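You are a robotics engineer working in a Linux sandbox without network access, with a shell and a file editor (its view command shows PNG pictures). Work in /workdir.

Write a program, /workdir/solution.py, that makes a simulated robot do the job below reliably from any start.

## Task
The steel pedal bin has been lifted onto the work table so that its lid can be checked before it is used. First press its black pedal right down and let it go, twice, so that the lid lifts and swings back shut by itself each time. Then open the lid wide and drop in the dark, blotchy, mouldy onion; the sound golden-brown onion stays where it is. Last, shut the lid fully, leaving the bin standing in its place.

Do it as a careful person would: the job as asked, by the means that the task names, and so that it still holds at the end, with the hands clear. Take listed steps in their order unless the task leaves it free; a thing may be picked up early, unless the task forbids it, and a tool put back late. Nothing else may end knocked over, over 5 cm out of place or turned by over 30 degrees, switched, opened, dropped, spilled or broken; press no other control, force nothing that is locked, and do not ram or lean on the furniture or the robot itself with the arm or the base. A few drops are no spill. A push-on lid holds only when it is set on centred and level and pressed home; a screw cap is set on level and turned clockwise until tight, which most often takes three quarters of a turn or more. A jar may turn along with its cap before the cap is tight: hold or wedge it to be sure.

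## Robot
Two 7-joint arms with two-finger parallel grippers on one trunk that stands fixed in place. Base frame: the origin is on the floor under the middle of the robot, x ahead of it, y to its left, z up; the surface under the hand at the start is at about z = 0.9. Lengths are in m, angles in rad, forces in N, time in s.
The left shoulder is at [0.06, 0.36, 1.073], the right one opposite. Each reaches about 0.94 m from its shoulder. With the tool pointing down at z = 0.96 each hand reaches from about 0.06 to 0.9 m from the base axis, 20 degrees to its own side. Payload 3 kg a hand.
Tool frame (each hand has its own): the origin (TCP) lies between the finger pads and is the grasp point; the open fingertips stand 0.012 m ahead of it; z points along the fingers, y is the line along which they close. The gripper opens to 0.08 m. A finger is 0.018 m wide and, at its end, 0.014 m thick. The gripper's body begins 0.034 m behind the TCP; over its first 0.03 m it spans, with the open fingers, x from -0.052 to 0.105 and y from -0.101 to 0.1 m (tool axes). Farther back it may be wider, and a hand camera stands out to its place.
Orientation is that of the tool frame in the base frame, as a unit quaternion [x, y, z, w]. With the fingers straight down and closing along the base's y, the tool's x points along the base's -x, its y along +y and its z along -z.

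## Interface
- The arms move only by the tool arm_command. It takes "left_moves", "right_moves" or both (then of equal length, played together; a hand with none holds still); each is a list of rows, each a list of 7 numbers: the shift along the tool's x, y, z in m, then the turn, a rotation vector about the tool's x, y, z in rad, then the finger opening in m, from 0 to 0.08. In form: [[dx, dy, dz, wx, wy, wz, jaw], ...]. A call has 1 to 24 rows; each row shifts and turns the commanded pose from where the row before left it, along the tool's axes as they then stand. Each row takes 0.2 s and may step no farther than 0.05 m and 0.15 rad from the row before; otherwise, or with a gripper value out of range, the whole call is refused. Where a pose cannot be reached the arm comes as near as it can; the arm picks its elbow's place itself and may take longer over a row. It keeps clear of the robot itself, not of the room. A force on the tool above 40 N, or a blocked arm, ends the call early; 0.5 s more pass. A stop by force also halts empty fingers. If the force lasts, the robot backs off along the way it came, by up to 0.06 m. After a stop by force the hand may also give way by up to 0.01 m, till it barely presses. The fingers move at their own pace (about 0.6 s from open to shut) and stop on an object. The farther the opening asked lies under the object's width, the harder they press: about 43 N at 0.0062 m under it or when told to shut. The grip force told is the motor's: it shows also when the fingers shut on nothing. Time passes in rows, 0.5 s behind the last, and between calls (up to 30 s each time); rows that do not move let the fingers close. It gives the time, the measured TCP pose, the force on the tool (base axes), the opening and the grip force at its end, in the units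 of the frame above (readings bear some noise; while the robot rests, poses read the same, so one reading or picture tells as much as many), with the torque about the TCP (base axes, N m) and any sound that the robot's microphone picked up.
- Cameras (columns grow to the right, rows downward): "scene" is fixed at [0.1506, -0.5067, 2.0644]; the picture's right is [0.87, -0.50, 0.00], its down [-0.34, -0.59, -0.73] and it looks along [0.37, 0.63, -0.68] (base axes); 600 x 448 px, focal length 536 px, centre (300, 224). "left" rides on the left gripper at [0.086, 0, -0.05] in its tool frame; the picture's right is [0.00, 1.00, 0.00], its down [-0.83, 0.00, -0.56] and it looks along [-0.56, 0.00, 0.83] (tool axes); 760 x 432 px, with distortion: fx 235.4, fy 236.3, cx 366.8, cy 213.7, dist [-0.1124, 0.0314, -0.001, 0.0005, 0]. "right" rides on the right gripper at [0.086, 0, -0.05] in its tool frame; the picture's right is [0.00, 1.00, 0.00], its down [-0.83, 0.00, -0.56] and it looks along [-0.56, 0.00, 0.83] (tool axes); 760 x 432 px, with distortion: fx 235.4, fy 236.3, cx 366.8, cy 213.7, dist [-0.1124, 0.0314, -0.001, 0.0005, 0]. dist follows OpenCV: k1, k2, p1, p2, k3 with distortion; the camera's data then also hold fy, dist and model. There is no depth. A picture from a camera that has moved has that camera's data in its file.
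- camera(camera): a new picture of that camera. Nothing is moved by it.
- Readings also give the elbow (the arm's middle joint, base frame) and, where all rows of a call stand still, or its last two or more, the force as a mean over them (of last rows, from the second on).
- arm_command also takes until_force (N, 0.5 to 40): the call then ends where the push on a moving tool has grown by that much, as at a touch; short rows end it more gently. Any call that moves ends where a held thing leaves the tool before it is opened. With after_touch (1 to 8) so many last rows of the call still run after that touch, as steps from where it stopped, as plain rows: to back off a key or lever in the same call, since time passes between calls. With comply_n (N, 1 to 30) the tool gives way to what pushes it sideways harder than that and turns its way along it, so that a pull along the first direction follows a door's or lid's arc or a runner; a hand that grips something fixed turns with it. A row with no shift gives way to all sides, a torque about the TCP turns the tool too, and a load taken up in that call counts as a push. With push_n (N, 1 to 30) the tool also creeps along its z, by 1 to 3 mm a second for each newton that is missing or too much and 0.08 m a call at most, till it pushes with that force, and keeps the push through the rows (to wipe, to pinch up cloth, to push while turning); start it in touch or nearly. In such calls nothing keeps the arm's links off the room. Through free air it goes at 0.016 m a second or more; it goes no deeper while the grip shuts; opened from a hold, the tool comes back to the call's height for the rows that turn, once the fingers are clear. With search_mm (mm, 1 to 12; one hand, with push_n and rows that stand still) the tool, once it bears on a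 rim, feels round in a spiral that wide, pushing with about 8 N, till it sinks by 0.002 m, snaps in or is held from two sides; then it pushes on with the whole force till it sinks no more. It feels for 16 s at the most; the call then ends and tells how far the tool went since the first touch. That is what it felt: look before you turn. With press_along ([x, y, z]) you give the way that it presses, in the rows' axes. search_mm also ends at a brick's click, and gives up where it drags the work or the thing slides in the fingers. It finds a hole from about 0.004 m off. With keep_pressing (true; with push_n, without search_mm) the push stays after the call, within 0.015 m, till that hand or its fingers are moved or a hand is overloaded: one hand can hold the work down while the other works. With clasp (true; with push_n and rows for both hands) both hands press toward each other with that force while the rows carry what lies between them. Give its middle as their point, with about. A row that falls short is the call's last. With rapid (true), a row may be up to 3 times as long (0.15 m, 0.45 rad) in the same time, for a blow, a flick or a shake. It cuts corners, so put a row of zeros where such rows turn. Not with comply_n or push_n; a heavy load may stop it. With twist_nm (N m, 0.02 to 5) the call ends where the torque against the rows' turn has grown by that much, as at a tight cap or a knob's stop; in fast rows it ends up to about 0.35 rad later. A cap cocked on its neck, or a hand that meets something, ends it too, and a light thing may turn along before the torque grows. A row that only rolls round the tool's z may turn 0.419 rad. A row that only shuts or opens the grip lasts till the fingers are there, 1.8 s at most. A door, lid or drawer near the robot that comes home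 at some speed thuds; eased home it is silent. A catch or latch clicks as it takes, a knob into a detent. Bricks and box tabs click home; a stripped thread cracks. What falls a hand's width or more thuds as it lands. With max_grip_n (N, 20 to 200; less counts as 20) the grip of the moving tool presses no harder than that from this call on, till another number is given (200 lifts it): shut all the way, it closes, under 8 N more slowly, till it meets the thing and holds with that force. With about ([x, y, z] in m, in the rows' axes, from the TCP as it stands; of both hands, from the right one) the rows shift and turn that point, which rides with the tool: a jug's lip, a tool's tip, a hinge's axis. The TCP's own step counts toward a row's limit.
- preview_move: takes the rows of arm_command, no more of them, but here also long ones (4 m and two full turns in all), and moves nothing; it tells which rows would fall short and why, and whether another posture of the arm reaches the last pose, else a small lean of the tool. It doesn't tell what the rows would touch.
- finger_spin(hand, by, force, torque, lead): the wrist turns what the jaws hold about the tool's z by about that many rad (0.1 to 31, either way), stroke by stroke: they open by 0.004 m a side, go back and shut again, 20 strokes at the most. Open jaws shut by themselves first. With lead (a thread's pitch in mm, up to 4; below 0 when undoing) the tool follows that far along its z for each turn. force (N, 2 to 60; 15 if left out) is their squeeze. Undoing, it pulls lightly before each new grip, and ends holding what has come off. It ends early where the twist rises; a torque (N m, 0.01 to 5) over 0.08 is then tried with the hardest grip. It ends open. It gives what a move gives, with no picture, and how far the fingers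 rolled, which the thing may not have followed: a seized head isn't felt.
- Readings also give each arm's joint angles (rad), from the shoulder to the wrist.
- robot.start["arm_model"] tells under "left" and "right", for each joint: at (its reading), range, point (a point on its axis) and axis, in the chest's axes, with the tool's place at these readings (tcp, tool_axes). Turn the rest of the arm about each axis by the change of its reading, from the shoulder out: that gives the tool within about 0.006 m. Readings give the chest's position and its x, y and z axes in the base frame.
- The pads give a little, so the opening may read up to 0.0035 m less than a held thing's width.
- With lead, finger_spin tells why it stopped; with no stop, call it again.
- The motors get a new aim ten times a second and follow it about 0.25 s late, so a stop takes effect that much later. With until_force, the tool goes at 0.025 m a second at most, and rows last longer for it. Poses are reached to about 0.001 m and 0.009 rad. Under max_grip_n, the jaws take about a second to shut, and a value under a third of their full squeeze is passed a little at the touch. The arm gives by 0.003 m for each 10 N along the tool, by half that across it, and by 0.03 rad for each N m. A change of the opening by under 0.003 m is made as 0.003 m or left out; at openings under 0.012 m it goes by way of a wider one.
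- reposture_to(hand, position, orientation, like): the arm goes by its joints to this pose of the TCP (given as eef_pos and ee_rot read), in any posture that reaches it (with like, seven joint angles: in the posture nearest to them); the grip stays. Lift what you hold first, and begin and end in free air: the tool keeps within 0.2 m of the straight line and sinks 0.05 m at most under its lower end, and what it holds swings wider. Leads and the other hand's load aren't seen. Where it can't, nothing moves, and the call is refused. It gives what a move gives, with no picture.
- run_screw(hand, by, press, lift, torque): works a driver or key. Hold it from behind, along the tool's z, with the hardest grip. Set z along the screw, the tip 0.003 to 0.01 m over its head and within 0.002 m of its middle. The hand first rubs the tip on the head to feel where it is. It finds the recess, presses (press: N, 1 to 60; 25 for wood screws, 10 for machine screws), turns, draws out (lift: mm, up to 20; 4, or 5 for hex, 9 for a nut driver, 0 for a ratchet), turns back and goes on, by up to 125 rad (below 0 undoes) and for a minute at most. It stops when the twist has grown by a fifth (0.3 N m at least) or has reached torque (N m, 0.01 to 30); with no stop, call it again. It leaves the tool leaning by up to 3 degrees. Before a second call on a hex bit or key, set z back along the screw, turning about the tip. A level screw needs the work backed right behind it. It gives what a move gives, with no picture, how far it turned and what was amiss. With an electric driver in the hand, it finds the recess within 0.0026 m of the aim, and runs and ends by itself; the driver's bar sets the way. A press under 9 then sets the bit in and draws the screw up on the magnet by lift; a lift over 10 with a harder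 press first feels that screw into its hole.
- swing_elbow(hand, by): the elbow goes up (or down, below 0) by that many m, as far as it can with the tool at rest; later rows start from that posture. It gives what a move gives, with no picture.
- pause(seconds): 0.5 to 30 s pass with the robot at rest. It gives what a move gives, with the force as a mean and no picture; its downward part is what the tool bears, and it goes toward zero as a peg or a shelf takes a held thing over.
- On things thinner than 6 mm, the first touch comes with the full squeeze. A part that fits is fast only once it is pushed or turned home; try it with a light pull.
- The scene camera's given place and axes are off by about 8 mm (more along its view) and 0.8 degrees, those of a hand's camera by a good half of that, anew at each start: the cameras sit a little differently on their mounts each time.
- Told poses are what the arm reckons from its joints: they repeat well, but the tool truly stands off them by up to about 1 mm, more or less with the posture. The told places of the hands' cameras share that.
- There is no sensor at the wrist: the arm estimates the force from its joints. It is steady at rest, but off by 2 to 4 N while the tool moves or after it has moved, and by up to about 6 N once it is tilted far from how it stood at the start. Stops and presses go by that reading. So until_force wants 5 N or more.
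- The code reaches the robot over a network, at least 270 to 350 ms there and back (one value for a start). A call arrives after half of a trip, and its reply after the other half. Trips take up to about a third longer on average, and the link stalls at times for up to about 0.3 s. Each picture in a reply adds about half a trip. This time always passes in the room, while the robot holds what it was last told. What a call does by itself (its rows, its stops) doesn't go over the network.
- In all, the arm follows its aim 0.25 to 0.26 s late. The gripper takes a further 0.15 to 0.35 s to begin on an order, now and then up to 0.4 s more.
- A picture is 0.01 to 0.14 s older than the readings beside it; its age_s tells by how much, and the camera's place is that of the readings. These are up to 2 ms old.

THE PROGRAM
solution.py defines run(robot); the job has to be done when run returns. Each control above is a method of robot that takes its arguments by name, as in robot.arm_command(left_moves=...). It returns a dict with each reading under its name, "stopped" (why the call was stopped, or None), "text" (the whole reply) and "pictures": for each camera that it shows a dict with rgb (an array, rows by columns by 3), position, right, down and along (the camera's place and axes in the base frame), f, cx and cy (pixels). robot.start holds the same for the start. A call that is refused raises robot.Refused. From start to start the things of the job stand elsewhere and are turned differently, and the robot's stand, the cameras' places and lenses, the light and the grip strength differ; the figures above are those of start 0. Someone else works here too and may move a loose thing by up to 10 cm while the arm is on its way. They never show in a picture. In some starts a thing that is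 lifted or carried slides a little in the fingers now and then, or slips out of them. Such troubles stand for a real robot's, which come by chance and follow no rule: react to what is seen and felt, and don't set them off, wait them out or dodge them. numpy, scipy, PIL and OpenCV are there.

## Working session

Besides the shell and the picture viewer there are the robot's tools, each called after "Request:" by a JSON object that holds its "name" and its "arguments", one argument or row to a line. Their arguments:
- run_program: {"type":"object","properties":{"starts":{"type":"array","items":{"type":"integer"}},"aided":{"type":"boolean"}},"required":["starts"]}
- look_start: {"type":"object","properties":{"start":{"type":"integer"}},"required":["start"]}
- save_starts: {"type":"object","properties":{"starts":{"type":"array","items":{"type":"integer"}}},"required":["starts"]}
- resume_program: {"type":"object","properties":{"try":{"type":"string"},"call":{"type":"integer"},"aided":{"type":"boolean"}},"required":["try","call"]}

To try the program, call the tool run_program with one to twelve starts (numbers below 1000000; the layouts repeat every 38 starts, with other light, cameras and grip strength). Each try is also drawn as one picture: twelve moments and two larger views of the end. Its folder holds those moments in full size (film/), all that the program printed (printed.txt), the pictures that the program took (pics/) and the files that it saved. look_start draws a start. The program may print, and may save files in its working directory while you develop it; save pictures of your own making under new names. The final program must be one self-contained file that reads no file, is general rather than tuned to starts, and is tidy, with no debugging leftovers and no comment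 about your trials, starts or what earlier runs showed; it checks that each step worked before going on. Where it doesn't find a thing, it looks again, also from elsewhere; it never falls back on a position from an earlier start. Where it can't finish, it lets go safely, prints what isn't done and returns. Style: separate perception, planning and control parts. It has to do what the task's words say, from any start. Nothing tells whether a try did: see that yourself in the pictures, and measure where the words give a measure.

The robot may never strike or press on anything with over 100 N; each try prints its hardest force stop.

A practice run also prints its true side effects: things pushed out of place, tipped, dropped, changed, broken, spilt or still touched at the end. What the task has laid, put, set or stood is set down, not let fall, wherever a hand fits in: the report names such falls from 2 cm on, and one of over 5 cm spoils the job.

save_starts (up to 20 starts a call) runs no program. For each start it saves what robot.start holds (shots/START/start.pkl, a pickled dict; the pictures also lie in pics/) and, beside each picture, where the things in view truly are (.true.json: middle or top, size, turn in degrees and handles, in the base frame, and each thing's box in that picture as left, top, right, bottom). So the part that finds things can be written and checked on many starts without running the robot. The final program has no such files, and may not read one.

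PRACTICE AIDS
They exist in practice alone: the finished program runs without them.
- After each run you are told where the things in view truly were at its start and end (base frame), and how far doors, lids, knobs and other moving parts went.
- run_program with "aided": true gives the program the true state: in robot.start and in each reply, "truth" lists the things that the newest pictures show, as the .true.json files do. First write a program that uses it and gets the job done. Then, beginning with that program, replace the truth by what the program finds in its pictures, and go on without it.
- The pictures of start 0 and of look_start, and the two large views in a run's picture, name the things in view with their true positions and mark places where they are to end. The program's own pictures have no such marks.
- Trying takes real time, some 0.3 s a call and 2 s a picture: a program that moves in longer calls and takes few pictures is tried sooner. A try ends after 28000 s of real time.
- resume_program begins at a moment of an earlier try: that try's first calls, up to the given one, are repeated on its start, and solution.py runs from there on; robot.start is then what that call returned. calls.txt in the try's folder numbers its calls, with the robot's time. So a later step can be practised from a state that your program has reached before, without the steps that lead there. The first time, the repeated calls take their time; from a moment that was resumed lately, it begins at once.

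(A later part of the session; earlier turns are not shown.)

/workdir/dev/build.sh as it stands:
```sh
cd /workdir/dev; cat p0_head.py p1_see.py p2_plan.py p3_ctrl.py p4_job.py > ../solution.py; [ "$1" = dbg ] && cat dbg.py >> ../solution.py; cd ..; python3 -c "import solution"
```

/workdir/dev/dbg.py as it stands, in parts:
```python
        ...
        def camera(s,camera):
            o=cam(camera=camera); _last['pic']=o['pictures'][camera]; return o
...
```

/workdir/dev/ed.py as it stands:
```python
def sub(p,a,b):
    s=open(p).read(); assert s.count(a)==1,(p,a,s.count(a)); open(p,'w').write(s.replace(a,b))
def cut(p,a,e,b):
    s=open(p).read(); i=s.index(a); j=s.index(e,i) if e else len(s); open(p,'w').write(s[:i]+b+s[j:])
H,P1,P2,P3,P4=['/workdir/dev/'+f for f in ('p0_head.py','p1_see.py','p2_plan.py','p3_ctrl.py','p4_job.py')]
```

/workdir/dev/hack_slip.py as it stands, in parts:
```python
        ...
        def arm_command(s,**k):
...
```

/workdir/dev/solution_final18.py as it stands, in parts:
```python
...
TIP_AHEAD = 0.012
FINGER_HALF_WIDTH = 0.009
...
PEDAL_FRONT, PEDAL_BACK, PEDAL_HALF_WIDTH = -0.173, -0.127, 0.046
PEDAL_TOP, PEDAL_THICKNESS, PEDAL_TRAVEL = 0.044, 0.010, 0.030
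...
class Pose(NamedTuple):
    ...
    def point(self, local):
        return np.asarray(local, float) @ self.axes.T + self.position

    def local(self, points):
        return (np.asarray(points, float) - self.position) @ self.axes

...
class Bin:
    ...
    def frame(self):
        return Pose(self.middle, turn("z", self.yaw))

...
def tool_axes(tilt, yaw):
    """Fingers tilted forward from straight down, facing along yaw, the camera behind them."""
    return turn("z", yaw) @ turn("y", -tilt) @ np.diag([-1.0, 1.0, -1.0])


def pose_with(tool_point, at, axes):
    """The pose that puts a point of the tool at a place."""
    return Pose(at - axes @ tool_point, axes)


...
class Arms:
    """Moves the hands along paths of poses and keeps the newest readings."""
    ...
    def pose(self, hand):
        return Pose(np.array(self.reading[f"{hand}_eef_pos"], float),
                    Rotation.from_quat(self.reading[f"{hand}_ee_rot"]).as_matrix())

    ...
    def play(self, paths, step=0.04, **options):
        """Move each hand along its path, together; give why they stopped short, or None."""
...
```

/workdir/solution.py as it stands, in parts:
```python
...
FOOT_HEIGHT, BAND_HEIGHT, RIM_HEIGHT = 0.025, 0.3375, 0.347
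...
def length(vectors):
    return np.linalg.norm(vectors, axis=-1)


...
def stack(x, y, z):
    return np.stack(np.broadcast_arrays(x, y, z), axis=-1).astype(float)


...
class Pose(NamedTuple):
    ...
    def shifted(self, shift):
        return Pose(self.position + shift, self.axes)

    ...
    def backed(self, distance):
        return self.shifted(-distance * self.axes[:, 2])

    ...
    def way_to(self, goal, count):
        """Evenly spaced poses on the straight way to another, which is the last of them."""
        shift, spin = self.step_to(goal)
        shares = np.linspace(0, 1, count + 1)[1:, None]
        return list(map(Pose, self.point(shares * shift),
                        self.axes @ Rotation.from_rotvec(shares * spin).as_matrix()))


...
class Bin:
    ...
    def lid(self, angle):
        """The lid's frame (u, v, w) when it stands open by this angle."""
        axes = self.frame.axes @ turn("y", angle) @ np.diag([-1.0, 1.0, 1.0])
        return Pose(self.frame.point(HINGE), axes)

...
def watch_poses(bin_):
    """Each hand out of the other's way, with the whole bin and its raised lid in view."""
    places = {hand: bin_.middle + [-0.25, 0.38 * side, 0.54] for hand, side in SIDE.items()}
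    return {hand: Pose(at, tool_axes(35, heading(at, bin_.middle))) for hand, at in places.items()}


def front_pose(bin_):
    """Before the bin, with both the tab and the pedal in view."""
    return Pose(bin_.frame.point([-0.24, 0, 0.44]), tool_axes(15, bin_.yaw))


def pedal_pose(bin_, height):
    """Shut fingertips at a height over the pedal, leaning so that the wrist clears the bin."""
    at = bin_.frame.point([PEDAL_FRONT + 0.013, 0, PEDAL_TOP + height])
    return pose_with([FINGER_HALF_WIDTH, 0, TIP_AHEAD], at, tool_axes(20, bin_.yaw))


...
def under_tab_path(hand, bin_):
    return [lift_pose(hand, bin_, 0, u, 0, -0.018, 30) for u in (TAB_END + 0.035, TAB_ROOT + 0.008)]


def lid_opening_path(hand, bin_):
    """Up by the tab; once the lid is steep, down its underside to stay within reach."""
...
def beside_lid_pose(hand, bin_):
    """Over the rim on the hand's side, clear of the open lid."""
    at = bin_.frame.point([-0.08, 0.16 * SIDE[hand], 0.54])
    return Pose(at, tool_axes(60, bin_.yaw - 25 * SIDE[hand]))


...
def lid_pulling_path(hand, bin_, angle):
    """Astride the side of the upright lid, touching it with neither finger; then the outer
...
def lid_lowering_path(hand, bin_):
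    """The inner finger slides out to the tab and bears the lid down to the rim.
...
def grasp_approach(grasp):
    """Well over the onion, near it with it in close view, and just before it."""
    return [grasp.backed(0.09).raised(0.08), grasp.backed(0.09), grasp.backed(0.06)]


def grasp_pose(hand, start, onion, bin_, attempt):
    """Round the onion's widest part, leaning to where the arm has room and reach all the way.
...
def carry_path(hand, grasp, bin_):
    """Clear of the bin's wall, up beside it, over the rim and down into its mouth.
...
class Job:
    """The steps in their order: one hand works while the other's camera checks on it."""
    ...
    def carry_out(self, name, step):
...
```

```bash
cd /workdir && cp dev/solution_final18.py solution.py && cat >> solution.py <<'EOF'


def run(robot):
    np.set_printoptions(precision=4, suppress=True)
    a = Arms(robot); a.jaw["right"] = 0.0
    b = Bin(0.6, -0.15, 0.9, 0)
    def pp(tilt, inset, height, y=0.0):
        at = b.frame.point([PEDAL_FRONT + inset, y, PEDAL_TOP + height])
        return pose_with([FINGER_HALF_WIDTH, 0, TIP_AHEAD], at, tool_axes(tilt, b.yaw))
    tip = lambda: b.frame.local(a.pose("right").point([FINGER_HALF_WIDTH, 0, TIP_AHEAD]))
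    a.play({"right": [pp(20, 0.0, 0.03)]}, 0.005)
    for tilt in (24, 28, 32):
        a.play({"right": [pp(tilt, 0.008, 0.02)]}, 0.005)
        why = a.play({"right": [pp(tilt, 0.008 + 0.034, 0.02)]}, 0.0015, until_force=5)
        print("wall", tilt, bool(why), "inset at touch", tip()[0] - PEDAL_FRONT, a.reading["right_joint angles"])
        a.play({"right": [pp(tilt, 0.0, 0.02)]}, 0.005)
    for tilt in (28, 34):
        a.play({"right": [pp(tilt, -0.035, 0.02), pp(tilt, -0.035, -0.02)]}, 0.005)
        why = a.play({"right": [pp(tilt, -0.035, -0.05)]}, 0.0013, until_force=5)
        print("table", tilt, bool(why), "tip height at touch", tip()[2], a.reading["right_joint angles"])
        robot.camera(camera="left")
        a.play({"right": [pp(tilt, -0.035, 0.02)]}, 0.005)
EOF
```

```text
(no output)
```

Request:
{"name": "resume_program", "arguments": {
  "try": "runs/027_start756994",
  "call": 7,
  "aided": true
}}

```text
start 756994: the program ran to its end; ended at 60 s after 18 calls; force stops 1, the hardest at 40 N; side effects: none; picture: runs/032_start756994/film.png
truly, at the start (base frame, m): pedal middle [0.45, -0.15, 0.939], turned to -0.0 degrees (shut 0.0, open 6.0); pedal bin lid middle [0.599, -0.15, 1.263], turned to -0.0 degrees (shut 0.0, open 94.0); mouldy onion middle [0.45, 0.1, 0.939], turned -90.0 degrees; pedal bin middle [0.6, -0.15, 1.072], turned -90.0 degrees; large glass mixing bowl middle [0.75, -0.4, 0.952], turned -90.0 degrees; kitchen scale tare button middle [0.594, 0.225, 0.919], slid to -0.0 (shut 0.0, open 0.002); onion middle [0.43, -0.45, 0.939], turned -90.0 degrees; kitchen scale middle [0.68, 0.28, 0.909], turned -90.0 degrees
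truly, at the end (base frame, m): pedal middle [0.451, -0.15, 0.939], turned to -0.0 degrees (shut 0.0, open 6.0); pedal bin lid middle [0.6, -0.15, 1.263], turned to -0.0 degrees (shut 0.0, open 94.0); mouldy onion middle [0.45, 0.1, 0.939], turned -90.0 degrees; pedal bin middle [0.601, -0.15, 1.072], turned -90.0 degrees; onion middle [0.43, -0.45, 0.939], turned -90.0 degrees; tablespoon middle [0.69, 0.11, 0.909], turned -2.0 degrees; kitchen scale tare button middle [0.594, 0.225, 0.919], slid to -0.0 (shut 0.0, open 0.002); large glass mixing bowl middle [0.75, -0.4, 0.952], turned -90.0 degrees
truly, parts that move: pedal turns from 0 (shut) to 6 (open) degrees: -0 at the start, -0 to -0 on the way, -0 at the end; pedal bin lid turns from 0 (shut) to 94 (open) degrees: -0 at the start, -0 to -0 on the way, -0 at the end; kitchen scale tare button slides from 0 (shut) to 2 (open) mm: -0 at the start, -0 to -0 on the way, -0 at the end
wall 24 True inset at touch 0.01829909639426941 [-0.204, -0.382, 0.803, 2.78, 0.127, 0.288, 0.497]
wall 28 True inset at touch 0.024620276013800735 [-0.265, -0.393, 0.871, 2.805, 0.093, 0.188, 0.536]
wall 32 True inset at touch 0.030496612743677654 [-0.36, -0.408, 0.967, 2.827, 0.065, 0.086, 0.581]
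table 28 True tip height at touch 0.000278777931081442 [-0.346, -0.379, 1.105, 2.972, 0.105, -0.014, 0.684]
table 34 True tip height at touch 0.0004212646446797308 [-0.468, -0.449, 1.285, 3.005, 0.115, -0.133, 0.757]
```

```bash
cd /workdir/dev && python3 - <<'EOF'
from ed import *
sub(P2,'''    """Shut fingertips at a height over the pedal, leaning so that the wrist clears the bin."""
    at = bin_.frame.point([PEDAL_FRONT + 0.013, 0, PEDAL_TOP + height])
    return pose_with([FINGER_HALF_WIDTH, 0, TIP_AHEAD], at, tool_axes(20, bin_.yaw))
''','''    """Shut fingertips at a height over the pedal.

    At this lean the gripper's body clears the bin's wall, and its camera the table.
    """
    at = bin_.frame.point([PEDAL_FRONT + 0.012, 0, PEDAL_TOP + height])
    return pose_with([FINGER_HALF_WIDTH, 0, TIP_AHEAD], at, tool_axes(28, bin_.yaw))
''')
EOF
cat > hack_pedal.py <<'EOF'


def _only_pedal(self):
    for name, step in [("find", self.survey), ("pedal", self.work_pedal)]:
        self.carry_out(name, step)
Job.run = _only_pedal
EOF
cd /workdir && sh dev/build.sh dbg && cat dev/hack_pedal.py >> solution.py
```

```text
(no output)
```

Request:
{"name": "run_program", "arguments": {
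  "starts": [756994,999888,862326,37,31,33,22,25,562371,20,34,21],
  "aided": true
}}

```text
start 756994: the program ran to its end; ended at 36 s after 19 calls; force stops 0; side effects: none; picture: runs/033_start756994/film.png
truly, at the start (base frame, m): pedal middle [0.45, -0.15, 0.939], turned to -0.0 degrees (shut 0.0, open 6.0); pedal bin lid middle [0.599, -0.15, 1.263], turned to -0.0 degrees (shut 0.0, open 94.0); mouldy onion middle [0.45, 0.1, 0.939], turned -90.0 degrees; pedal bin middle [0.6, -0.15, 1.072], turned -90.0 degrees; large glass mixing bowl middle [0.75, -0.4, 0.952], turned -90.0 degrees; kitchen scale tare button middle [0.594, 0.225, 0.919], slid to -0.0 (shut 0.0, open 0.002); onion middle [0.43, -0.45, 0.939], turned -90.0 degrees; kitchen scale middle [0.68, 0.28, 0.909], turned -90.0 degrees
truly, at the end (base frame, m): pedal middle [0.45, -0.15, 0.939], turned to -0.0 degrees (shut 0.0, open 6.0); pedal bin lid middle [0.599, -0.15, 1.263], turned to -0.0 degrees (shut 0.0, open 94.0); mouldy onion middle [0.45, 0.1, 0.939], turned -90.0 degrees; pedal bin middle [0.6, -0.15, 1.072], turned -90.0 degrees
truly, parts that move: pedal turns from 0 (shut) to 6 (open) degrees: -0 at the start, -0 to 6.4 on the way, -0 at the end; pedal bin lid turns from 0 (shut) to 94 (open) degrees: -0 at the start, -0 to 66.8 on the way, -0 at the end; kitchen scale tare button slides from 0 (shut) to 2 (open) mm: -0 at the start, -0 to -0 on the way, -0 at the end

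start 999888: the program ran to its end; ended at 35 s after 19 calls; force stops 0; side effects: none; picture: runs/033_start999888/film.png
truly, at the start (base frame, m): pedal middle [0.45, -0.1, 0.939], turned to -0.0 degrees (shut 0.0, open 6.0); pedal bin lid middle [0.599, -0.1, 1.263], turned to -0.0 degrees (shut 0.0, open 94.0); mouldy onion middle [0.45, 0.15, 0.939], turned -90.0 degrees; pedal bin middle [0.6, -0.1, 1.072], turned -90.0 degrees; kitchen scale tare button middle [0.594, 0.275, 0.919], slid to -0.0 (shut 0.0, open 0.002); large glass mixing bowl middle [0.75, -0.35, 0.952], turned -90.0 degrees; onion middle [0.43, -0.4, 0.939], turned -90.0 degrees; kitchen scale middle [0.68, 0.33, 0.909], turned -90.0 degrees; drinking glass middle [0.764, -0.528, 0.954], turned -90.0 degrees
truly, at the end (base frame, m): pedal middle [0.45, -0.1, 0.939], turned to -0.0 degrees (shut 0.0, open 6.0); pedal bin lid middle [0.599, -0.1, 1.263], turned to -0.0 degrees (shut 0.0, open 94.0); mouldy onion middle [0.45, 0.15, 0.939], turned -90.0 degrees; pedal bin middle [0.6, -0.1, 1.072], turned -90.0 degrees
truly, parts that move: pedal turns from 0 (shut) to 6 (open) degrees: -0 at the start, -0 to 6.4 on the way, -0 at the end; pedal bin lid turns from 0 (shut) to 94 (open) degrees: -0 at the start, -0 to 67 on the way, -0 at the end; kitchen scale tare button slides from 0 (shut) to 2 (open) mm: -0 at the start, -0 to -0 on the way, -0 at the end

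start 862326: the program ran to its end; ended at 37 s after 19 calls; force stops 0; side effects: none; picture: runs/033_start862326/film.png
truly, at the start (base frame, m): pedal middle [0.5, -0.05, 0.939], turned to -0.0 degrees (shut 0.0, open 6.0); pedal bin lid middle [0.649, -0.05, 1.263], turned to -0.0 degrees (shut 0.0, open 94.0); mouldy onion middle [0.5, 0.2, 0.939], turned -90.0 degrees; pedal bin middle [0.65, -0.05, 1.072], turned -90.0 degrees; onion middle [0.48, -0.35, 0.939], turned -90.0 degrees; kitchen scale tare button middle [0.644, 0.325, 0.919], slid to -0.0 (shut 0.0, open 0.002); kitchen scale middle [0.73, 0.38, 0.909], turned -90.0 degrees; large glass mixing bowl middle [0.8, -0.3, 0.952], turned -90.0 degrees
truly, at the end (base frame, m): pedal middle [0.5, -0.05, 0.939], turned to -0.0 degrees (shut 0.0, open 6.0); pedal bin lid middle [0.649, -0.05, 1.263], turned to -0.0 degrees (shut 0.0, open 94.0); mouldy onion middle [0.5, 0.2, 0.939], turned -90.0 degrees; pedal bin middle [0.65, -0.05, 1.072], turned -90.0 degrees
truly, parts that move: pedal turns from 0 (shut) to 6 (open) degrees: -0 at the start, -0 to 6.4 on the way, -0 at the end; pedal bin lid turns from 0 (shut) to 94 (open) degrees: -0 at the start, -0 to 67 on the way, -0 at the end; kitchen scale tare button slides from 0 (shut) to 2 (open) mm: -0 at the start, -0 to -0 on the way, -0 at the end

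start 37: the program ran to its end; ended at 36 s after 19 calls; force stops 0; side effects: none; picture: runs/033_start37/film.png
truly, at the start (base frame, m): pedal middle [0.45, -0.1, 0.939], turned to -0.0 degrees (shut 0.0, open 6.0); pedal bin lid middle [0.599, -0.1, 1.263], turned to -0.0 degrees (shut 0.0, open 94.0); mouldy onion middle [0.45, 0.15, 0.939], turned -90.0 degrees; pedal bin middle [0.6, -0.1, 1.072], turned -90.0 degrees; kitchen scale tare button middle [0.594, 0.275, 0.919], slid to -0.0 (shut 0.0, open 0.002); large glass mixing bowl middle [0.75, -0.35, 0.952], turned -90.0 degrees; onion middle [0.43, -0.4, 0.939], turned -90.0 degrees; kitchen scale middle [0.68, 0.33, 0.909], turned -90.0 degrees; drinking glass middle [0.764, -0.528, 0.954], turned -90.0 degrees
truly, at the end (base frame, m): pedal middle [0.45, -0.1, 0.939], turned to -0.0 degrees (shut 0.0, open 6.0); pedal bin lid middle [0.599, -0.1, 1.263], turned to -0.0 degrees (shut 0.0, open 94.0); mouldy onion middle [0.45, 0.15, 0.939], turned -90.0 degrees; pedal bin middle [0.6, -0.1, 1.072], turned -90.0 degrees
truly, parts that move: pedal turns from 0 (shut) to 6 (open) degrees: -0 at the start, -0 to 6.4 on the way, -0 at the end; pedal bin lid turns from 0 (shut) to 94 (open) degrees: -0 at the start, -0 to 66.9 on the way, -0 at the end; kitchen scale tare button slides from 0 (shut) to 2 (open) mm: -0 at the start, -0 to -0 on the way, -0 at the end

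start 31: the program ran to its end; ended at 37 s after 19 calls; force stops 0; side effects: none; picture: runs/033_start31/film.png
truly, at the start (base frame, m): pedal middle [0.4, -0.1, 0.939], turned to -0.0 degrees (shut 0.0, open 6.0); pedal bin lid middle [0.549, -0.1, 1.263], turned to -0.0 degrees (shut 0.0, open 94.0); mouldy onion middle [0.4, 0.15, 0.939], turned -90.0 degrees; pedal bin middle [0.55, -0.1, 1.072], turned -90.0 degrees; large glass mixing bowl middle [0.7, -0.35, 0.952], turned -90.0 degrees; kitchen scale tare button middle [0.544, 0.275, 0.919], slid to -0.0 (shut 0.0, open 0.002); kitchen scale middle [0.63, 0.33, 0.909], turned -90.0 degrees; onion middle [0.38, -0.4, 0.939], turned -90.0 degrees; drinking glass middle [0.714, -0.528, 0.954], turned -90.0 degrees
truly, at the end (base frame, m): pedal middle [0.4, -0.1, 0.939], turned to -0.0 degrees (shut 0.0, open 6.0); pedal bin lid middle [0.549, -0.1, 1.263], turned to -0.0 degrees (shut 0.0, open 94.0); mouldy onion middle [0.4, 0.15, 0.939], turned -90.0 degrees; pedal bin middle [0.55, -0.1, 1.072], turned -90.0 degrees
truly, parts that move: pedal turns from 0 (shut) to 6 (open) degrees: -0 at the start, -0 to 6.4 on the way, -0 at the end; pedal bin lid turns from 0 (shut) to 94 (open) degrees: -0 at the start, -0 to 66.7 on the way, -0 at the end; kitchen scale tare button slides from 0 (shut) to 2 (open) mm: -0 at the start, -0 to -0 on the way, -0 at the end

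start 33: the program ran to its end; ended at 38 s after 19 calls; force stops 0; side effects: none; picture: runs/033_start33/film.png
truly, at the start (base frame, m): pedal middle [0.4, 0.0, 0.939], turned to -0.0 degrees (shut 0.0, open 6.0); pedal bin lid middle [0.549, 0.0, 1.263], turned to -0.0 degrees (shut 0.0, open 94.0); mouldy onion middle [0.4, 0.25, 0.939], turned -90.0 degrees; pedal bin middle [0.55, 0.0, 1.072], turned -90.0 degrees; kitchen scale tare button middle [0.544, 0.375, 0.919], slid to -0.0 (shut 0.0, open 0.002); drinking glass middle [0.714, -0.428, 0.954], turned -90.0 degrees; large glass mixing bowl middle [0.7, -0.25, 0.952], turned -90.0 degrees; kitchen scale middle [0.63, 0.43, 0.909], turned -90.0 degrees; tablespoon middle [0.64, 0.26, 0.909], turned -2.0 degrees; onion middle [0.38, -0.3, 0.939], turned -90.0 degrees
truly, at the end (base frame, m): pedal middle [0.4, 0.0, 0.939], turned to -0.0 degrees (shut 0.0, open 6.0); pedal bin lid middle [0.549, 0.0, 1.263], turned to -0.0 degrees (shut 0.0, open 94.0); mouldy onion middle [0.4, 0.25, 0.939], turned -90.0 degrees; pedal bin middle [0.55, 0.0, 1.072], turned -90.0 degrees
truly, parts that move: pedal turns from 0 (shut) to 6 (open) degrees: -0 at the start, -0 to 6.4 on the way, -0 at the end; pedal bin lid turns from 0 (shut) to 94 (open) degrees: -0 at the start, -0 to 66.7 on the way, -0 at the end; kitchen scale tare button slides from 0 (shut) to 2 (open) mm: -0 at the start, -0 to -0 on the way, -0 at the end

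start 22: the program ran to its end; ended at 37 s after 19 calls; force stops 0; side effects: none; picture: runs/033_start22/film.png
truly, at the start (base frame, m): pedal middle [0.4, 0.05, 0.939], turned to -0.0 degrees (shut 0.0, open 6.0); pedal bin lid middle [0.549, 0.05, 1.263], turned to -0.0 degrees (shut 0.0, open 94.0); mouldy onion middle [0.4, 0.3, 0.939], turned -90.0 degrees; pedal bin middle [0.55, 0.05, 1.072], turned -90.0 degrees; drinking glass middle [0.714, -0.378, 0.954], turned -90.0 degrees; kitchen scale tare button middle [0.544, 0.425, 0.919], slid to -0.0 (shut 0.0, open 0.002); large glass mixing bowl middle [0.7, -0.2, 0.952], turned -90.0 degrees; tablespoon middle [0.64, 0.31, 0.909], turned -2.0 degrees; kitchen scale middle [0.63, 0.48, 0.909], turned -90.0 degrees; onion middle [0.38, -0.25, 0.939], turned -90.0 degrees
truly, at the end (base frame, m): pedal middle [0.4, 0.05, 0.939], turned to -0.0 degrees (shut 0.0, open 6.0); pedal bin lid middle [0.549, 0.05, 1.263], turned to -0.0 degrees (shut 0.0, open 94.0); mouldy onion middle [0.4, 0.3, 0.939], turned -90.0 degrees; pedal bin middle [0.55, 0.05, 1.072], turned -90.0 degrees
truly, parts that move: pedal turns from 0 (shut) to 6 (open) degrees: -0 at the start, -0 to 6.4 on the way, -0 at the end; pedal bin lid turns from 0 (shut) to 94 (open) degrees: -0 at the start, -0 to 66.8 on the way, -0 at the end; kitchen scale tare button slides from 0 (shut) to 2 (open) mm: -0 at the start, -0 to -0 on the way, -0 at the end

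start 25: the program ran to its end; ended at 40 s after 19 calls; force stops 0; side effects: none; picture: runs/033_start25/film.png
truly, at the start (base frame, m): pedal middle [0.6, -0.1, 0.939], turned to -0.0 degrees (shut 0.0, open 6.0); pedal bin lid middle [0.749, -0.1, 1.263], turned to -0.0 degrees (shut 0.0, open 94.0); mouldy onion middle [0.6, 0.15, 0.939], turned -90.0 degrees; pedal bin middle [0.75, -0.1, 1.072], turned -90.0 degrees; onion middle [0.58, -0.4, 0.939], turned -90.0 degrees; kitchen scale tare button middle [0.744, 0.275, 0.919], slid to -0.0 (shut 0.0, open 0.002)
truly, at the end (base frame, m): pedal middle [0.6, -0.1, 0.939], turned to -0.0 degrees (shut 0.0, open 6.0); pedal bin lid middle [0.749, -0.1, 1.263], turned to -0.0 degrees (shut 0.0, open 94.0); mouldy onion middle [0.6, 0.15, 0.939], turned -90.0 degrees; pedal bin middle [0.75, -0.1, 1.072], turned -90.0 degrees
truly, parts that move: pedal turns from 0 (shut) to 6 (open) degrees: -0 at the start, -0 to 6.4 on the way, -0 at the end; pedal bin lid turns from 0 (shut) to 94 (open) degrees: -0 at the start, -0 to 66.8 on the way, -0 at the end; kitchen scale tare button slides from 0 (shut) to 2 (open) mm: -0 at the start, -0 to -0 on the way, -0 at the end

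start 562371: the program ran to its end; ended at 38 s after 19 calls; force stops 0; side effects: none; picture: runs/033_start562371/film.png
truly, at the start (base frame, m): pedal middle [0.6, -0.15, 0.939], turned to -0.0 degrees (shut 0.0, open 6.0); pedal bin lid middle [0.749, -0.15, 1.263], turned to -0.0 degrees (shut 0.0, open 94.0); mouldy onion middle [0.6, 0.1, 0.939], turned -90.0 degrees; pedal bin middle [0.75, -0.15, 1.072], turned -90.0 degrees; onion middle [0.58, -0.45, 0.939], turned -90.0 degrees; kitchen scale tare button middle [0.744, 0.225, 0.919], slid to -0.0 (shut 0.0, open 0.002)
truly, at the end (base frame, m): pedal middle [0.6, -0.15, 0.939], turned to -0.0 degrees (shut 0.0, open 6.0); pedal bin lid middle [0.749, -0.15, 1.263], turned to -0.0 degrees (shut 0.0, open 94.0); mouldy onion middle [0.6, 0.1, 0.939], turned -90.0 degrees; pedal bin middle [0.75, -0.15, 1.072], turned -90.0 degrees
truly, parts that move: pedal turns from 0 (shut) to 6 (open) degrees: -0 at the start, -0 to 6.4 on the way, -0 at the end; pedal bin lid turns from 0 (shut) to 94 (open) degrees: -0 at the start, -0 to 66.7 on the way, -0 at the end; kitchen scale tare button slides from 0 (shut) to 2 (open) mm: -0 at the start, -0 to -0 on the way, -0 at the end

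start 20: the program ran to its end; ended at 38 s after 19 calls; force stops 0; side effects: none; picture: runs/033_start20/film.png
truly, at the start (base frame, m): pedal middle [0.5, 0.05, 0.939], turned to -0.0 degrees (shut 0.0, open 6.0); pedal bin lid middle [0.649, 0.05, 1.263], turned to -0.0 degrees (shut 0.0, open 94.0); mouldy onion middle [0.5, 0.3, 0.939], turned -90.0 degrees; pedal bin middle [0.65, 0.05, 1.072], turned -90.0 degrees; kitchen scale tare button middle [0.644, 0.425, 0.919], slid to -0.0 (shut 0.0, open 0.002); onion middle [0.48, -0.25, 0.939], turned -90.0 degrees; drinking glass middle [0.814, -0.378, 0.954], turned -90.0 degrees; kitchen scale middle [0.73, 0.48, 0.909], turned -90.0 degrees; tablespoon middle [0.74, 0.31, 0.909], turned -2.0 degrees
truly, at the end (base frame, m): pedal middle [0.5, 0.05, 0.939], turned to -0.0 degrees (shut 0.0, open 6.0); pedal bin lid middle [0.649, 0.05, 1.263], turned to -0.0 degrees (shut 0.0, open 94.0); mouldy onion middle [0.5, 0.3, 0.939], turned -90.0 degrees; pedal bin middle [0.65, 0.05, 1.072], turned -90.0 degrees
truly, parts that move: pedal turns from 0 (shut) to 6 (open) degrees: -0 at the start, -0 to 6.4 on the way, -0 at the end; pedal bin lid turns from 0 (shut) to 94 (open) degrees: -0 at the start, -0 to 66.9 on the way, -0 at the end; kitchen scale tare button slides from 0 (shut) to 2 (open) mm: -0 at the start, -0 to -0 on the way, -0 at the end

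start 34: the program ran to its end; ended at 36 s after 19 calls; force stops 1, the hardest at 40 N; side effects: none; picture: runs/033_start34/film.png
truly, at the start (base frame, m): pedal middle [0.45, -0.15, 0.939], turned to -0.0 degrees (shut 0.0, open 6.0); pedal bin lid middle [0.599, -0.15, 1.263], turned to -0.0 degrees (shut 0.0, open 94.0); mouldy onion middle [0.45, 0.1, 0.939], turned -90.0 degrees; pedal bin middle [0.6, -0.15, 1.072], turned -90.0 degrees; large glass mixing bowl middle [0.75, -0.4, 0.952], turned -90.0 degrees; kitchen scale tare button middle [0.594, 0.225, 0.919], slid to -0.0 (shut 0.0, open 0.002); onion middle [0.43, -0.45, 0.939], turned -90.0 degrees; kitchen scale middle [0.68, 0.28, 0.909], turned -90.0 degrees
truly, at the end (base frame, m): pedal middle [0.45, -0.15, 0.939], turned to -0.0 degrees (shut 0.0, open 6.0); pedal bin lid middle [0.599, -0.15, 1.263], turned to -0.0 degrees (shut 0.0, open 94.0); mouldy onion middle [0.45, 0.1, 0.939], turned -90.0 degrees; pedal bin middle [0.6, -0.15, 1.072], turned -90.0 degrees
truly, parts that move: pedal turns from 0 (shut) to 6 (open) degrees: -0 at the start, -0 to 6.4 on the way, -0 at the end; pedal bin lid turns from 0 (shut) to 94 (open) degrees: -0 at the start, -0 to 67 on the way, -0 at the end; kitchen scale tare button slides from 0 (shut) to 2 (open) mm: -0 at the start, -0 to -0 on the way, -0 at the end

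start 21: the program ran to its end; ended at 38 s after 19 calls; force stops 0; side effects: none; picture: runs/033_start21/film.png
truly, at the start (base frame, m): pedal middle [0.5, 0.0, 0.939], turned to -0.0 degrees (shut 0.0, open 6.0); pedal bin lid middle [0.649, 0.0, 1.263], turned to -0.0 degrees (shut 0.0, open 94.0); mouldy onion middle [0.5, 0.25, 0.939], turned -90.0 degrees; pedal bin middle [0.65, 0.0, 1.072], turned -90.0 degrees; onion middle [0.48, -0.3, 0.939], turned -90.0 degrees; kitchen scale tare button middle [0.644, 0.375, 0.919], slid to -0.0 (shut 0.0, open 0.002); kitchen scale middle [0.73, 0.43, 0.909], turned -90.0 degrees; large glass mixing bowl middle [0.8, -0.25, 0.952], turned -90.0 degrees; drinking glass middle [0.814, -0.428, 0.954], turned -90.0 degrees
truly, at the end (base frame, m): pedal middle [0.5, 0.0, 0.939], turned to -0.0 degrees (shut 0.0, open 6.0); pedal bin lid middle [0.649, 0.0, 1.263], turned to -0.0 degrees (shut 0.0, open 94.0); mouldy onion middle [0.5, 0.25, 0.939], turned -90.0 degrees; pedal bin middle [0.65, 0.0, 1.072], turned -90.0 degrees
truly, parts that move: pedal turns from 0 (shut) to 6 (open) degrees: -0 at the start, -0 to 6.3 on the way, -0 at the end; pedal bin lid turns from 0 (shut) to 94 (open) degrees: -0 at the start, -0 to 66.7 on the way, -0 at the end; kitchen scale tare button slides from 0 (shut) to 2 (open) mm: -0 at the start, -0 to -0 on the way, -0 at the end
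```

```bash
cd /workdir && for s in 34 31 562371; do echo == $s; grep -E "pedal" runs/033_start$s/dbg.txt | cut -c1-190; done; echo; grep -h "stopped in row" runs/033_start*/dbg.txt | sed -E 's/\[[^]]*\]  stopped/ stopped/' | cut -c1-150
```

```text
== 34
12 work_pedal r err [ 0.   2.2 -0.4] F [3.5, -0.5, 0.8] gap 0.0 [-0.2 -0.4  0.8  2.8  0.1  0.2  0.6]  
16 press_pedal r err [0.3 0.6 2.1] F [-2.5, 0.6, 9.3] gap 0.0 [-0.5 -0.3  1.1  2.9  0.   0.   0.7] click 
19 press_pedal r err [ 0.8  0.6 12.2] F [-1.0, -0.2, 4.4] gap 0.0 [-0.5 -0.3  1.1  2.9 -0.   0.   0.7]  stopped in row 12 (right hand): the force on the tool changed by as much as was asked;
23 work_pedal r err [-0.3 -0.6 -1.3] F [0.0, 1.2, -0.2] gap 0.0 [-0.2 -0.4  0.8  2.8  0.1  0.2  0.5] thud 
26 press_pedal r err [ 0.1 -0.   2.9] F [-2.3, -1.8, 10.0] gap 0.0 [-0.5 -0.3  1.1  2.9 -0.   0.   0.7] click 
29 press_pedal r err [ 0.5  0.1 12. ] F [2.2, -0.7, 3.0] gap 0.0 [-0.5 -0.3  1.1  2.9 -0.   0.   0.7]  stopped in row 11 (right hand): the force on the tool passed its limit at 40 N (the rea
32 work_pedal r err [ 0.8  0.2 -0.9] F [1.1, 1.7, -2.4] gap 0.0 [-0.2 -0.4  0.8  2.8  0.1  0.2  0.6] thud 
36 work_pedal r err [-1.6 -0.1 -0.1] F [0.9, 0.6, -0.4] gap 0.0 [ 0.1 -0.7  0.4  2.1  0.1  1.5  0.4]  
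== 31
13 work_pedal r err [-0.6  0.5  0.9] F [-3.3, -2.2, 0.4] gap 0.0 [-0.2 -0.6  1.1  2.8  0.4  0.3  0.5]  
16 press_pedal r err [0.8 0.2 2. ] F [-1.8, -3.8, 7.9] gap 0.0 [-0.4 -0.5  1.3  2.9  0.4  0.1  0.6] click 
19 press_pedal r err [ 1.3  0.4 12.9] F [-2.5, -1.5, 2.4] gap 0.0 [-0.4 -0.5  1.3  2.9  0.4  0.1  0.6]  stopped in row 10 (right hand): the force on the tool changed by as much as was asked;
23 work_pedal r err [-0.5  0.2 -0.6] F [-2.2, 0.4, 0.0] gap 0.0 [-0.2 -0.6  1.1  2.8  0.4  0.3  0.5] thud 
27 press_pedal r err [0.1 0.4 2.6] F [-5.8, -3.1, 8.7] gap 0.0 [-0.3 -0.5  1.3  2.9  0.4  0.1  0.6] click 
30 press_pedal r err [ 0.3  0.5 12.6] F [-2.6, -2.4, 3.5] gap 0.0 [-0.4 -0.5  1.3  2.9  0.4  0.1  0.6]  stopped in row 11 (right hand): the force on the tool changed by as much as was asked;
33 work_pedal r err [ 0.4 -0.6  0.3] F [-1.7, 1.0, -1.3] gap 0.0 [-0.2 -0.6  1.   2.8  0.4  0.3  0.5] thud 
37 work_pedal r err [-1.6  0.7 -0.5] F [-1.4, 1.2, -1.5] gap 0.0 [ 0.  -0.8  0.5  2.   0.2  1.6  0.5]  
== 562371
13 work_pedal r err [ 0.7 -0.6  0.1] F [-2.2, -1.2, -0.5] gap 0.0 [-0.2  0.1  0.5  2.4 -0.7  0.3  1. ]  
17 press_pedal r err [ 0.6 -1.   3.5] F [1.4, -2.0, 10.4] gap 0.0 [-0.1  0.2  0.4  2.3 -1.   0.3  1.2] click 
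20 press_pedal r err [ 0.4 -0.6 12.9] F [-1.2, -2.2, 3.6] gap 0.0 [-0.1  0.2  0.4  2.3 -1.   0.3  1.3]  stopped in row 15 (right hand): the force on the tool changed by as much as was asked;
24 work_pedal r err [-0.  -0.  -1.6] F [-1.3, -1.7, -1.0] gap 0.0 [-0.2  0.1  0.5  2.4 -0.7  0.3  1. ] thud 
28 press_pedal r err [0.2 0.6 4. ] F [-4.7, -1.3, 10.8] gap 0.0 [-0.1  0.2  0.4  2.3 -1.   0.3  1.2] click 
31 press_pedal r err [ 0.4  0.6 12.8] F [-1.9, -0.6, 2.9] gap 0.0 [-0.1  0.2  0.4  2.3 -1.   0.3  1.3]  stopped in row 15 (right hand): the force on the tool changed by as much as was asked;
35 work_pedal r err [ 0.8 -0.6 -1.5] F [-1.7, -1.3, -2.3] gap 0.0 [-0.2  0.1  0.5  2.4 -0.7  0.3  1. ] thud 
38 work_pedal r err [-0.4  0.5  1.1] F [-2.0, 0.2, -0.9] gap 0.0 [ 0.  -0.3  0.4  1.8  0.   1.4  0.4]  

20 press_pedal l err [ 1.3  0.6 12.6] F [-1.5, -0.2, 3.5] gap 0.0  stopped in row 11 (left hand): the force on the tool changed by as much as was aske
30 press_pedal l err [ 0.5  0.3 12.6] F [-2.1, 1.6, 3.7] gap 0.0  stopped in row 13 (left hand): the force on the tool changed by as much as was asked
21 press_pedal r err [ 0.9 -0.1 13.4] F [-0.1, -1.6, 4.0] gap 0.0  stopped in row 13 (right hand): the force on the tool changed by as much as was ask
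31 press_pedal r err [-0.  -0.8 13.3] F [-0.4, 0.0, 4.4] gap 0.0  stopped in row 14 (right hand): the force on the tool changed by as much as was aske
20 press_pedal l err [ 1.8 -0.9 13. ] F [-0.3, 2.5, 3.4] gap 0.0  stopped in row 10 (left hand): the force on the tool changed by as much as was asked
30 press_pedal l err [ 0.1 -0.8 12.8] F [-0.1, 1.4, 3.4] gap 0.0  stopped in row 10 (left hand): the force on the tool changed by as much as was asked
22 press_pedal r err [ 0.7 -0.6 12.9] F [0.0, -1.0, 3.6] gap 0.0  stopped in row 16 (right hand): the force on the tool changed by as much as was aske
33 press_pedal r err [ 0.3  0.8 12.7] F [-0.1, -1.0, 2.9] gap 0.0  stopped in row 17 (right hand): the force on the tool changed by as much as was ask
19 press_pedal r err [ 1.3  0.4 12.9] F [-2.5, -1.5, 2.4] gap 0.0  stopped in row 10 (right hand): the force on the tool changed by as much as was ask
30 press_pedal r err [ 0.3  0.5 12.6] F [-2.6, -2.4, 3.5] gap 0.0  stopped in row 11 (right hand): the force on the tool changed by as much as was ask
21 press_pedal r err [ 0.6  0.2 12.9] F [-0.1, 0.3, 4.9] gap 0.0  stopped in row 12 (right hand): the force on the tool changed by as much as was aske
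31 press_pedal r err [-0.   0.1 12.8] F [-1.8, 0.1, 4.6] gap 0.0  stopped in row 14 (right hand): the force on the tool changed by as much as was aske
19 press_pedal r err [ 0.8  0.6 12.2] F [-1.0, -0.2, 4.4] gap 0.0  stopped in row 12 (right hand): the force on the tool changed by as much as was ask
29 press_pedal r err [ 0.5  0.1 12. ] F [2.2, -0.7, 3.0] gap 0.0  stopped in row 11 (right hand): the force on the tool passed its limit at 40 N (the 
19 press_pedal r err [ 0.9  1.2 12.4] F [-0.8, 0.4, 2.5] gap 0.0  stopped in row 13 (right hand): the force on the tool changed by as much as was aske
29 press_pedal r err [ 0.6 -0.4 12.5] F [1.1, 0.2, 2.8] gap 0.0  stopped in row 11 (right hand): the force on the tool changed by as much as was asked
20 press_pedal r err [ 0.4 -0.6 12.9] F [-1.2, -2.2, 3.6] gap 0.0  stopped in row 15 (right hand): the force on the tool changed by as much as was ask
31 press_pedal r err [ 0.4  0.6 12.8] F [-1.9, -0.6, 2.9] gap 0.0  stopped in row 15 (right hand): the force on the tool changed by as much as was ask
19 press_pedal r err [ 1.1  0.5 13.1] F [0.5, -1.0, 4.9] gap 0.0  stopped in row 10 (right hand): the force on the tool changed by as much as was aske
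30 press_pedal r err [ 0.2 -0.4 13. ] F [1.4, -1.3, 5.5] gap 0.0  stopped in row 12 (right hand): the force on the tool changed by as much as was aske
19 press_pedal r err [ 0.8 -0.5 12.8] F [-1.7, -1.6, 5.5] gap 0.0  stopped in row 12 (right hand): the force on the tool changed by as much as was ask
30 press_pedal r err [ 0.9 -0.5 12.8] F [-0.8, 0.6, 4.5] gap 0.0  stopped in row 14 (right hand): the force on the tool changed by as much as was aske
18 press_pedal r err [ 0.7  0.7 12.5] F [0.9, 0.0, 4.8] gap 0.0  stopped in row 10 (right hand): the force on the tool changed by as much as was asked
28 press_pedal r err [ 0.6  0.4 12.6] F [-0.6, -0.4, 5.7] gap 0.0  stopped in row 11 (right hand): the force on the tool changed by as much as was ask
```

```bash
cd /workdir && sh dev/build.sh && cat runs/033_start34/calls.txt | tr '\n' ';' && cat >> solution.py <<'EOF'


def run(robot):
    np.set_printoptions(precision=4, suppress=True)
    a = Arms(robot); a.jaw["right"] = 0.0
    down = a.pose("right").axes.T @ [0, 0, -0.0005]
    for i in range(20):
        a.reading = robot.arm_command(right_moves=[[*down, 0, 0, 0, 0], [0]*7, [0]*7])
        print(i + 1, a.pose("right").position, a.reading["right_contact_force"], (a.reading["stopped"] or "")[:90])
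        if a.reading["stopped"]: break
EOF
```

```text
1 2.5 s arm_command;2 2.8 s camera;3 3.8 s camera;4 7.3 s arm_command;5 7.7 s camera;6 8.2 s camera;7 12.4 s arm_command;8 12.8 s camera;9 16.1 s arm_command;10 19.4 s arm_command;11 19.7 s camera;12 22.6 s arm_command;13 22.9 s camera;14 26.4 s arm_command;15 29.3 s arm_command;16 29.6 s camera;17 32.5 s arm_command;18 32.8 s camera;19 36.2 s arm_command;
```

Request:
{"name": "resume_program", "arguments": {
  "try": "runs/033_start34",
  "call": 14,
  "aided": true
}}

```text
start 34: the program ran to its end; ended at 55 s after 20 calls; force stops 0; side effects: bin pedal is still touched; picture: runs/034_start34/film.png
truly, at the start (base frame, m): pedal middle [0.45, -0.15, 0.939], turned to -0.0 degrees (shut 0.0, open 6.0); pedal bin lid middle [0.599, -0.15, 1.263], turned to -0.0 degrees (shut 0.0, open 94.0); mouldy onion middle [0.45, 0.1, 0.939], turned -90.0 degrees; pedal bin middle [0.6, -0.15, 1.072], turned -90.0 degrees; large glass mixing bowl middle [0.75, -0.4, 0.952], turned -90.0 degrees; kitchen scale tare button middle [0.594, 0.225, 0.919], slid to -0.0 (shut 0.0, open 0.002); onion middle [0.43, -0.45, 0.939], turned -90.0 degrees; kitchen scale middle [0.68, 0.28, 0.909], turned -90.0 degrees
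truly, at the end (base frame, m): pedal middle [0.451, -0.15, 0.911], turned to 6.5 degrees (shut 0.0, open 6.0); pedal bin lid middle [0.692, -0.15, 1.371], turned to 68.2 degrees (shut 0.0, open 94.0); mouldy onion middle [0.45, 0.1, 0.939], turned -90.0 degrees; pedal bin middle [0.6, -0.15, 1.072], turned -90.0 degrees; onion middle [0.43, -0.45, 0.939], turned -90.0 degrees; tablespoon middle [0.69, 0.11, 0.909], turned -2.0 degrees; large glass mixing bowl middle [0.75, -0.4, 0.952], turned -90.0 degrees; kitchen scale tare button middle [0.594, 0.225, 0.919], slid to -0.0 (shut 0.0, open 0.002)
truly, parts that move: pedal turns from 0 (shut) to 6 (open) degrees: -0 at the start, -0 to 6.5 on the way, 6.5 at the end; pedal bin lid turns from 0 (shut) to 94 (open) degrees: -0 at the start, -0 to 68.2 on the way, 68.2 at the end; kitchen scale tare button slides from 0 (shut) to 2 (open) mm: -0 at the start, -0 to -0 on the way, -0 at the end
1 [ 0.4394 -0.151   0.9354] [-2.1, -2.6, 9.0] 
2 [ 0.4392 -0.1511  0.9347] [-1.5, -1.6, 8.5] 
3 [ 0.4392 -0.1511  0.9347] [-1.6, -1.6, 8.4] 
4 [ 0.4393 -0.1509  0.9337] [-1.7, -2.3, 7.9] 
5 [ 0.4393 -0.1509  0.9336] [-1.6, -2.2, 7.8] 
6 [ 0.4393 -0.1508  0.9325] [-1.3, -1.7, 7.7] 
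7 [ 0.4393 -0.1508  0.9324] [-1.4, -1.7, 7.5] 
8 [ 0.4395 -0.1509  0.9314] [-0.9, -0.1, 5.6] 
9 [ 0.4395 -0.1509  0.9311] [-1.3, -0.3, 6.9] 
10 [ 0.4395 -0.1509  0.9308] [-1.3, -0.4, 6.8] 
11 [ 0.4395 -0.1509  0.9305] [-0.9, -0.8, 6.7] 
12 [ 0.4397 -0.1508  0.9297] [-0.4, -1.2, 6.4] 
13 [ 0.4397 -0.1508  0.9295] [-0.6, -1.5, 7.3] 
14 [ 0.4397 -0.1508  0.9295] [-1.0, -1.7, 8.2] 
15 [ 0.4397 -0.1508  0.9294] [-1.9, -2.7, 11.8] 
16 [ 0.4397 -0.1508  0.9294] [-2.0, -2.6, 11.8] 
17 [ 0.4397 -0.1508  0.9294] [-3.6, -3.8, 16.0] 
18 [ 0.4397 -0.1508  0.9294] [-3.2, -3.6, 15.7] 
19 [ 0.4397 -0.1508  0.9294] [-3.1, -3.7, 15.7] 
20 [ 0.4397 -0.1508  0.9294] [-4.4, -4.6, 19.6]
```

```bash
cd /workdir && sh dev/build.sh && cat > dev/audit.py <<'EOF'
import sys; sys.path.insert(0,'/workdir')
from solution import *
def bp(*r,n=9): return stack(*np.meshgrid(*[np.linspace(a,b,n) for a,b in r])).reshape(-1,3)
parts={'palm':bp((-0.02,0.02),(-0.102,0.102),(-0.045,-0.034),n=13),
       'body':bp((-0.032,0.032),(-0.102,0.102),(-0.1,-0.045),n=13),
       'nose':bp((-0.052,0),(-0.03,0.03),(-0.1,-0.042)),
       'cam':bp((0.03,0.105),(-0.022,0.022),(-0.085,-0.038)),
       'link':bp((-0.045,0.045),(-0.045,0.045),(-0.29,-0.1))}
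def d_bin(p,b,shut):
    l=b.frame.local(p); r=length(l[:,:2]); 
    dr=np.maximum(r-0.123,0) if shut else np.maximum(np.abs(r-0.119)-0.004,0)
    return np.hypot(dr,np.maximum(l[:,2]-RIM_HEIGHT,0)).min()
def d_lid(p,b,a):
    l=b.lid(a).local(p); r=np.hypot(l[:,0]-0.125,l[:,1])
    top=0.018+0.02*np.clip(1-(r/0.125)**2,0,1)
    d=np.hypot(np.maximum(r-0.125,0),np.maximum(np.maximum(-0.004-l[:,2],l[:,2]-top),0))
    ang=np.degrees(np.arctan2(np.abs(l[:,1]),l[:,0]-0.125))
    t=np.sqrt(np.maximum(np.maximum(r-0.15,0.125-r),0)**2+(np.radians(np.maximum(ang-30,0))*0.137)**2+np.maximum(np.maximum(-l[:,2],l[:,2]-0.012),0)**2)
    return min(d.min(),t.min())
def audit(name,poses,angles,b):
    res={}
    for i in range(len(poses)-1):
        for k,p in enumerate(poses[i].way_to(poses[i+1],8)):
            a=angles[i]+(angles[i+1]-angles[i])*(k+1)/8
            for n,pts in parts.items():
                w=p.point(pts)
                for what,d in (('bin',d_bin(w,b,a==0)),('lid',d_lid(w,b,a)),('table',w[:,2].min()-0.9)):
                    if d<res.get((n,what),(9,))[0]: res[n,what]=(d,i,round(a))
    print(name,[(k,round(v[0]*1000),v[1:]) for k,v in sorted(res.items(),key=lambda kv:kv[1])[:4]])
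if __name__=='__main__':
  for b in (Bin(.6,-.1,.9,0),Bin(.75,-.1,.9,0)):
    h='right'
    above=pedal_pose(b,0.14).shifted(-0.06*b.frame.axes[:,0])
    audit('pedal',[front_pose(b),above,pedal_pose(b,0.02),pedal_pose(b,-0.03)],[0]*4,b)
    op=lid_opening_path(h,b)
    audit('open',[front_pose(b),*under_tab_path(h,b),*op,op[-1].backed(0.06),beside_lid_pose(h,b),watch_poses(b)[h]],[0,0,0,0,10,20,30,40,50,60,64,68,74,82,92,92,92,92],b)
    for a in (94,88):
        hook,*pull=lid_pulling_path(h,b,a); low=lid_lowering_path(h,b)
        audit('hook%d'%a,[front_pose(b),beside_lid_pose(h,b),hook.backed(0.09),hook,*pull],[a,a,a,a,70,48],b)
    audit('lower',[pull[-1],*low,low[-1].shifted([-0.05,0,0]),front_pose(b)],[48,46,44,42,38,30,20,10,3,0,0,0],b)
    on=b.middle+[-0.15,0.25,0.03]; h='left'
    g=grasp_pose(h,watch_poses(b)[h],on,b,0); c=carry_path(h,g,b)
    p=[watch_poses(b)[h],*grasp_approach(g),g,*c,c[-2],watch_poses(b)[h]]
    audit('onion',p,[92]*len(p),b)
EOF
python3 dev/audit.py
```

```text
pedal [(('nose', 'bin'), 9, (1, 0)), (('cam', 'table'), 13, (2, 0)), (('body', 'bin'), 29, (1, 0)), (('palm', 'bin'), 34, (1, 0))]
open [(('palm', 'lid'), 19, (1, 0)), (('nose', 'lid'), 25, (1, 0)), (('body', 'lid'), 28, (1, 0)), (('cam', 'lid'), 46, (13, 92))]
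hook94 [(('palm', 'lid'), 3, (3, 70)), (('nose', 'lid'), 10, (3, 70)), (('body', 'lid'), 13, (3, 70)), (('cam', 'lid'), 14, (3, 70))]
hook88 [(('palm', 'lid'), 3, (3, 70)), (('nose', 'lid'), 10, (3, 70)), (('body', 'lid'), 13, (3, 70)), (('cam', 'lid'), 14, (3, 70))]
lower [(('palm', 'lid'), 10, (1, 44)), (('nose', 'lid'), 13, (1, 45)), (('body', 'lid'), 16, (1, 45)), (('cam', 'bin'), 23, (0, 48))]
onion [(('cam', 'bin'), 29, (7, 92)), (('nose', 'table'), 35, (3, 92)), (('palm', 'table'), 48, (3, 92)), (('body', 'table'), 50, (3, 92))]
pedal [(('nose', 'bin'), 9, (1, 0)), (('cam', 'table'), 13, (2, 0)), (('body', 'bin'), 29, (1, 0)), (('palm', 'bin'), 34, (1, 0))]
open [(('palm', 'lid'), 19, (1, 0)), (('nose', 'lid'), 25, (1, 0)), (('body', 'lid'), 28, (1, 0)), (('cam', 'lid'), 46, (13, 92))]
hook94 [(('palm', 'lid'), 3, (3, 70)), (('nose', 'lid'), 10, (3, 70)), (('body', 'lid'), 13, (3, 70)), (('cam', 'lid'), 14, (3, 70))]
hook88 [(('palm', 'lid'), 3, (3, 70)), (('nose', 'lid'), 10, (3, 70)), (('body', 'lid'), 13, (3, 70)), (('cam', 'lid'), 14, (3, 70))]
lower [(('palm', 'lid'), 10, (1, 44)), (('nose', 'lid'), 13, (1, 45)), (('body', 'lid'), 16, (1, 45)), (('cam', 'bin'), 23, (0, 48))]
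onion [(('cam', 'bin'), 30, (7, 92)), (('nose', 'table'), 35, (3, 92)), (('palm', 'table'), 48, (3, 92)), (('body', 'table'), 50, (3, 92))]
```

```bash
cd /workdir && sh dev/build.sh && diff dev/solution_final18.py solution.py; cp solution.py dev/solution_v28.py; tail -3 solution.py
```

```text
551,553c551,556
<     """Shut fingertips at a height over the pedal, leaning so that the wrist clears the bin."""
<     at = bin_.frame.point([PEDAL_FRONT + 0.013, 0, PEDAL_TOP + height])
<     return pose_with([FINGER_HALF_WIDTH, 0, TIP_AHEAD], at, tool_axes(20, bin_.yaw))
---
>     """Shut fingertips at a height over the pedal.
> 
>     At this lean the gripper's body clears the bin's wall, and its camera the table.
>     """
>     at = bin_.frame.point([PEDAL_FRONT + 0.012, 0, PEDAL_TOP + height])
>     return pose_with([FINGER_HALF_WIDTH, 0, TIP_AHEAD], at, tool_axes(28, bin_.yaw))

def run(robot):
    Job(robot).run()
```

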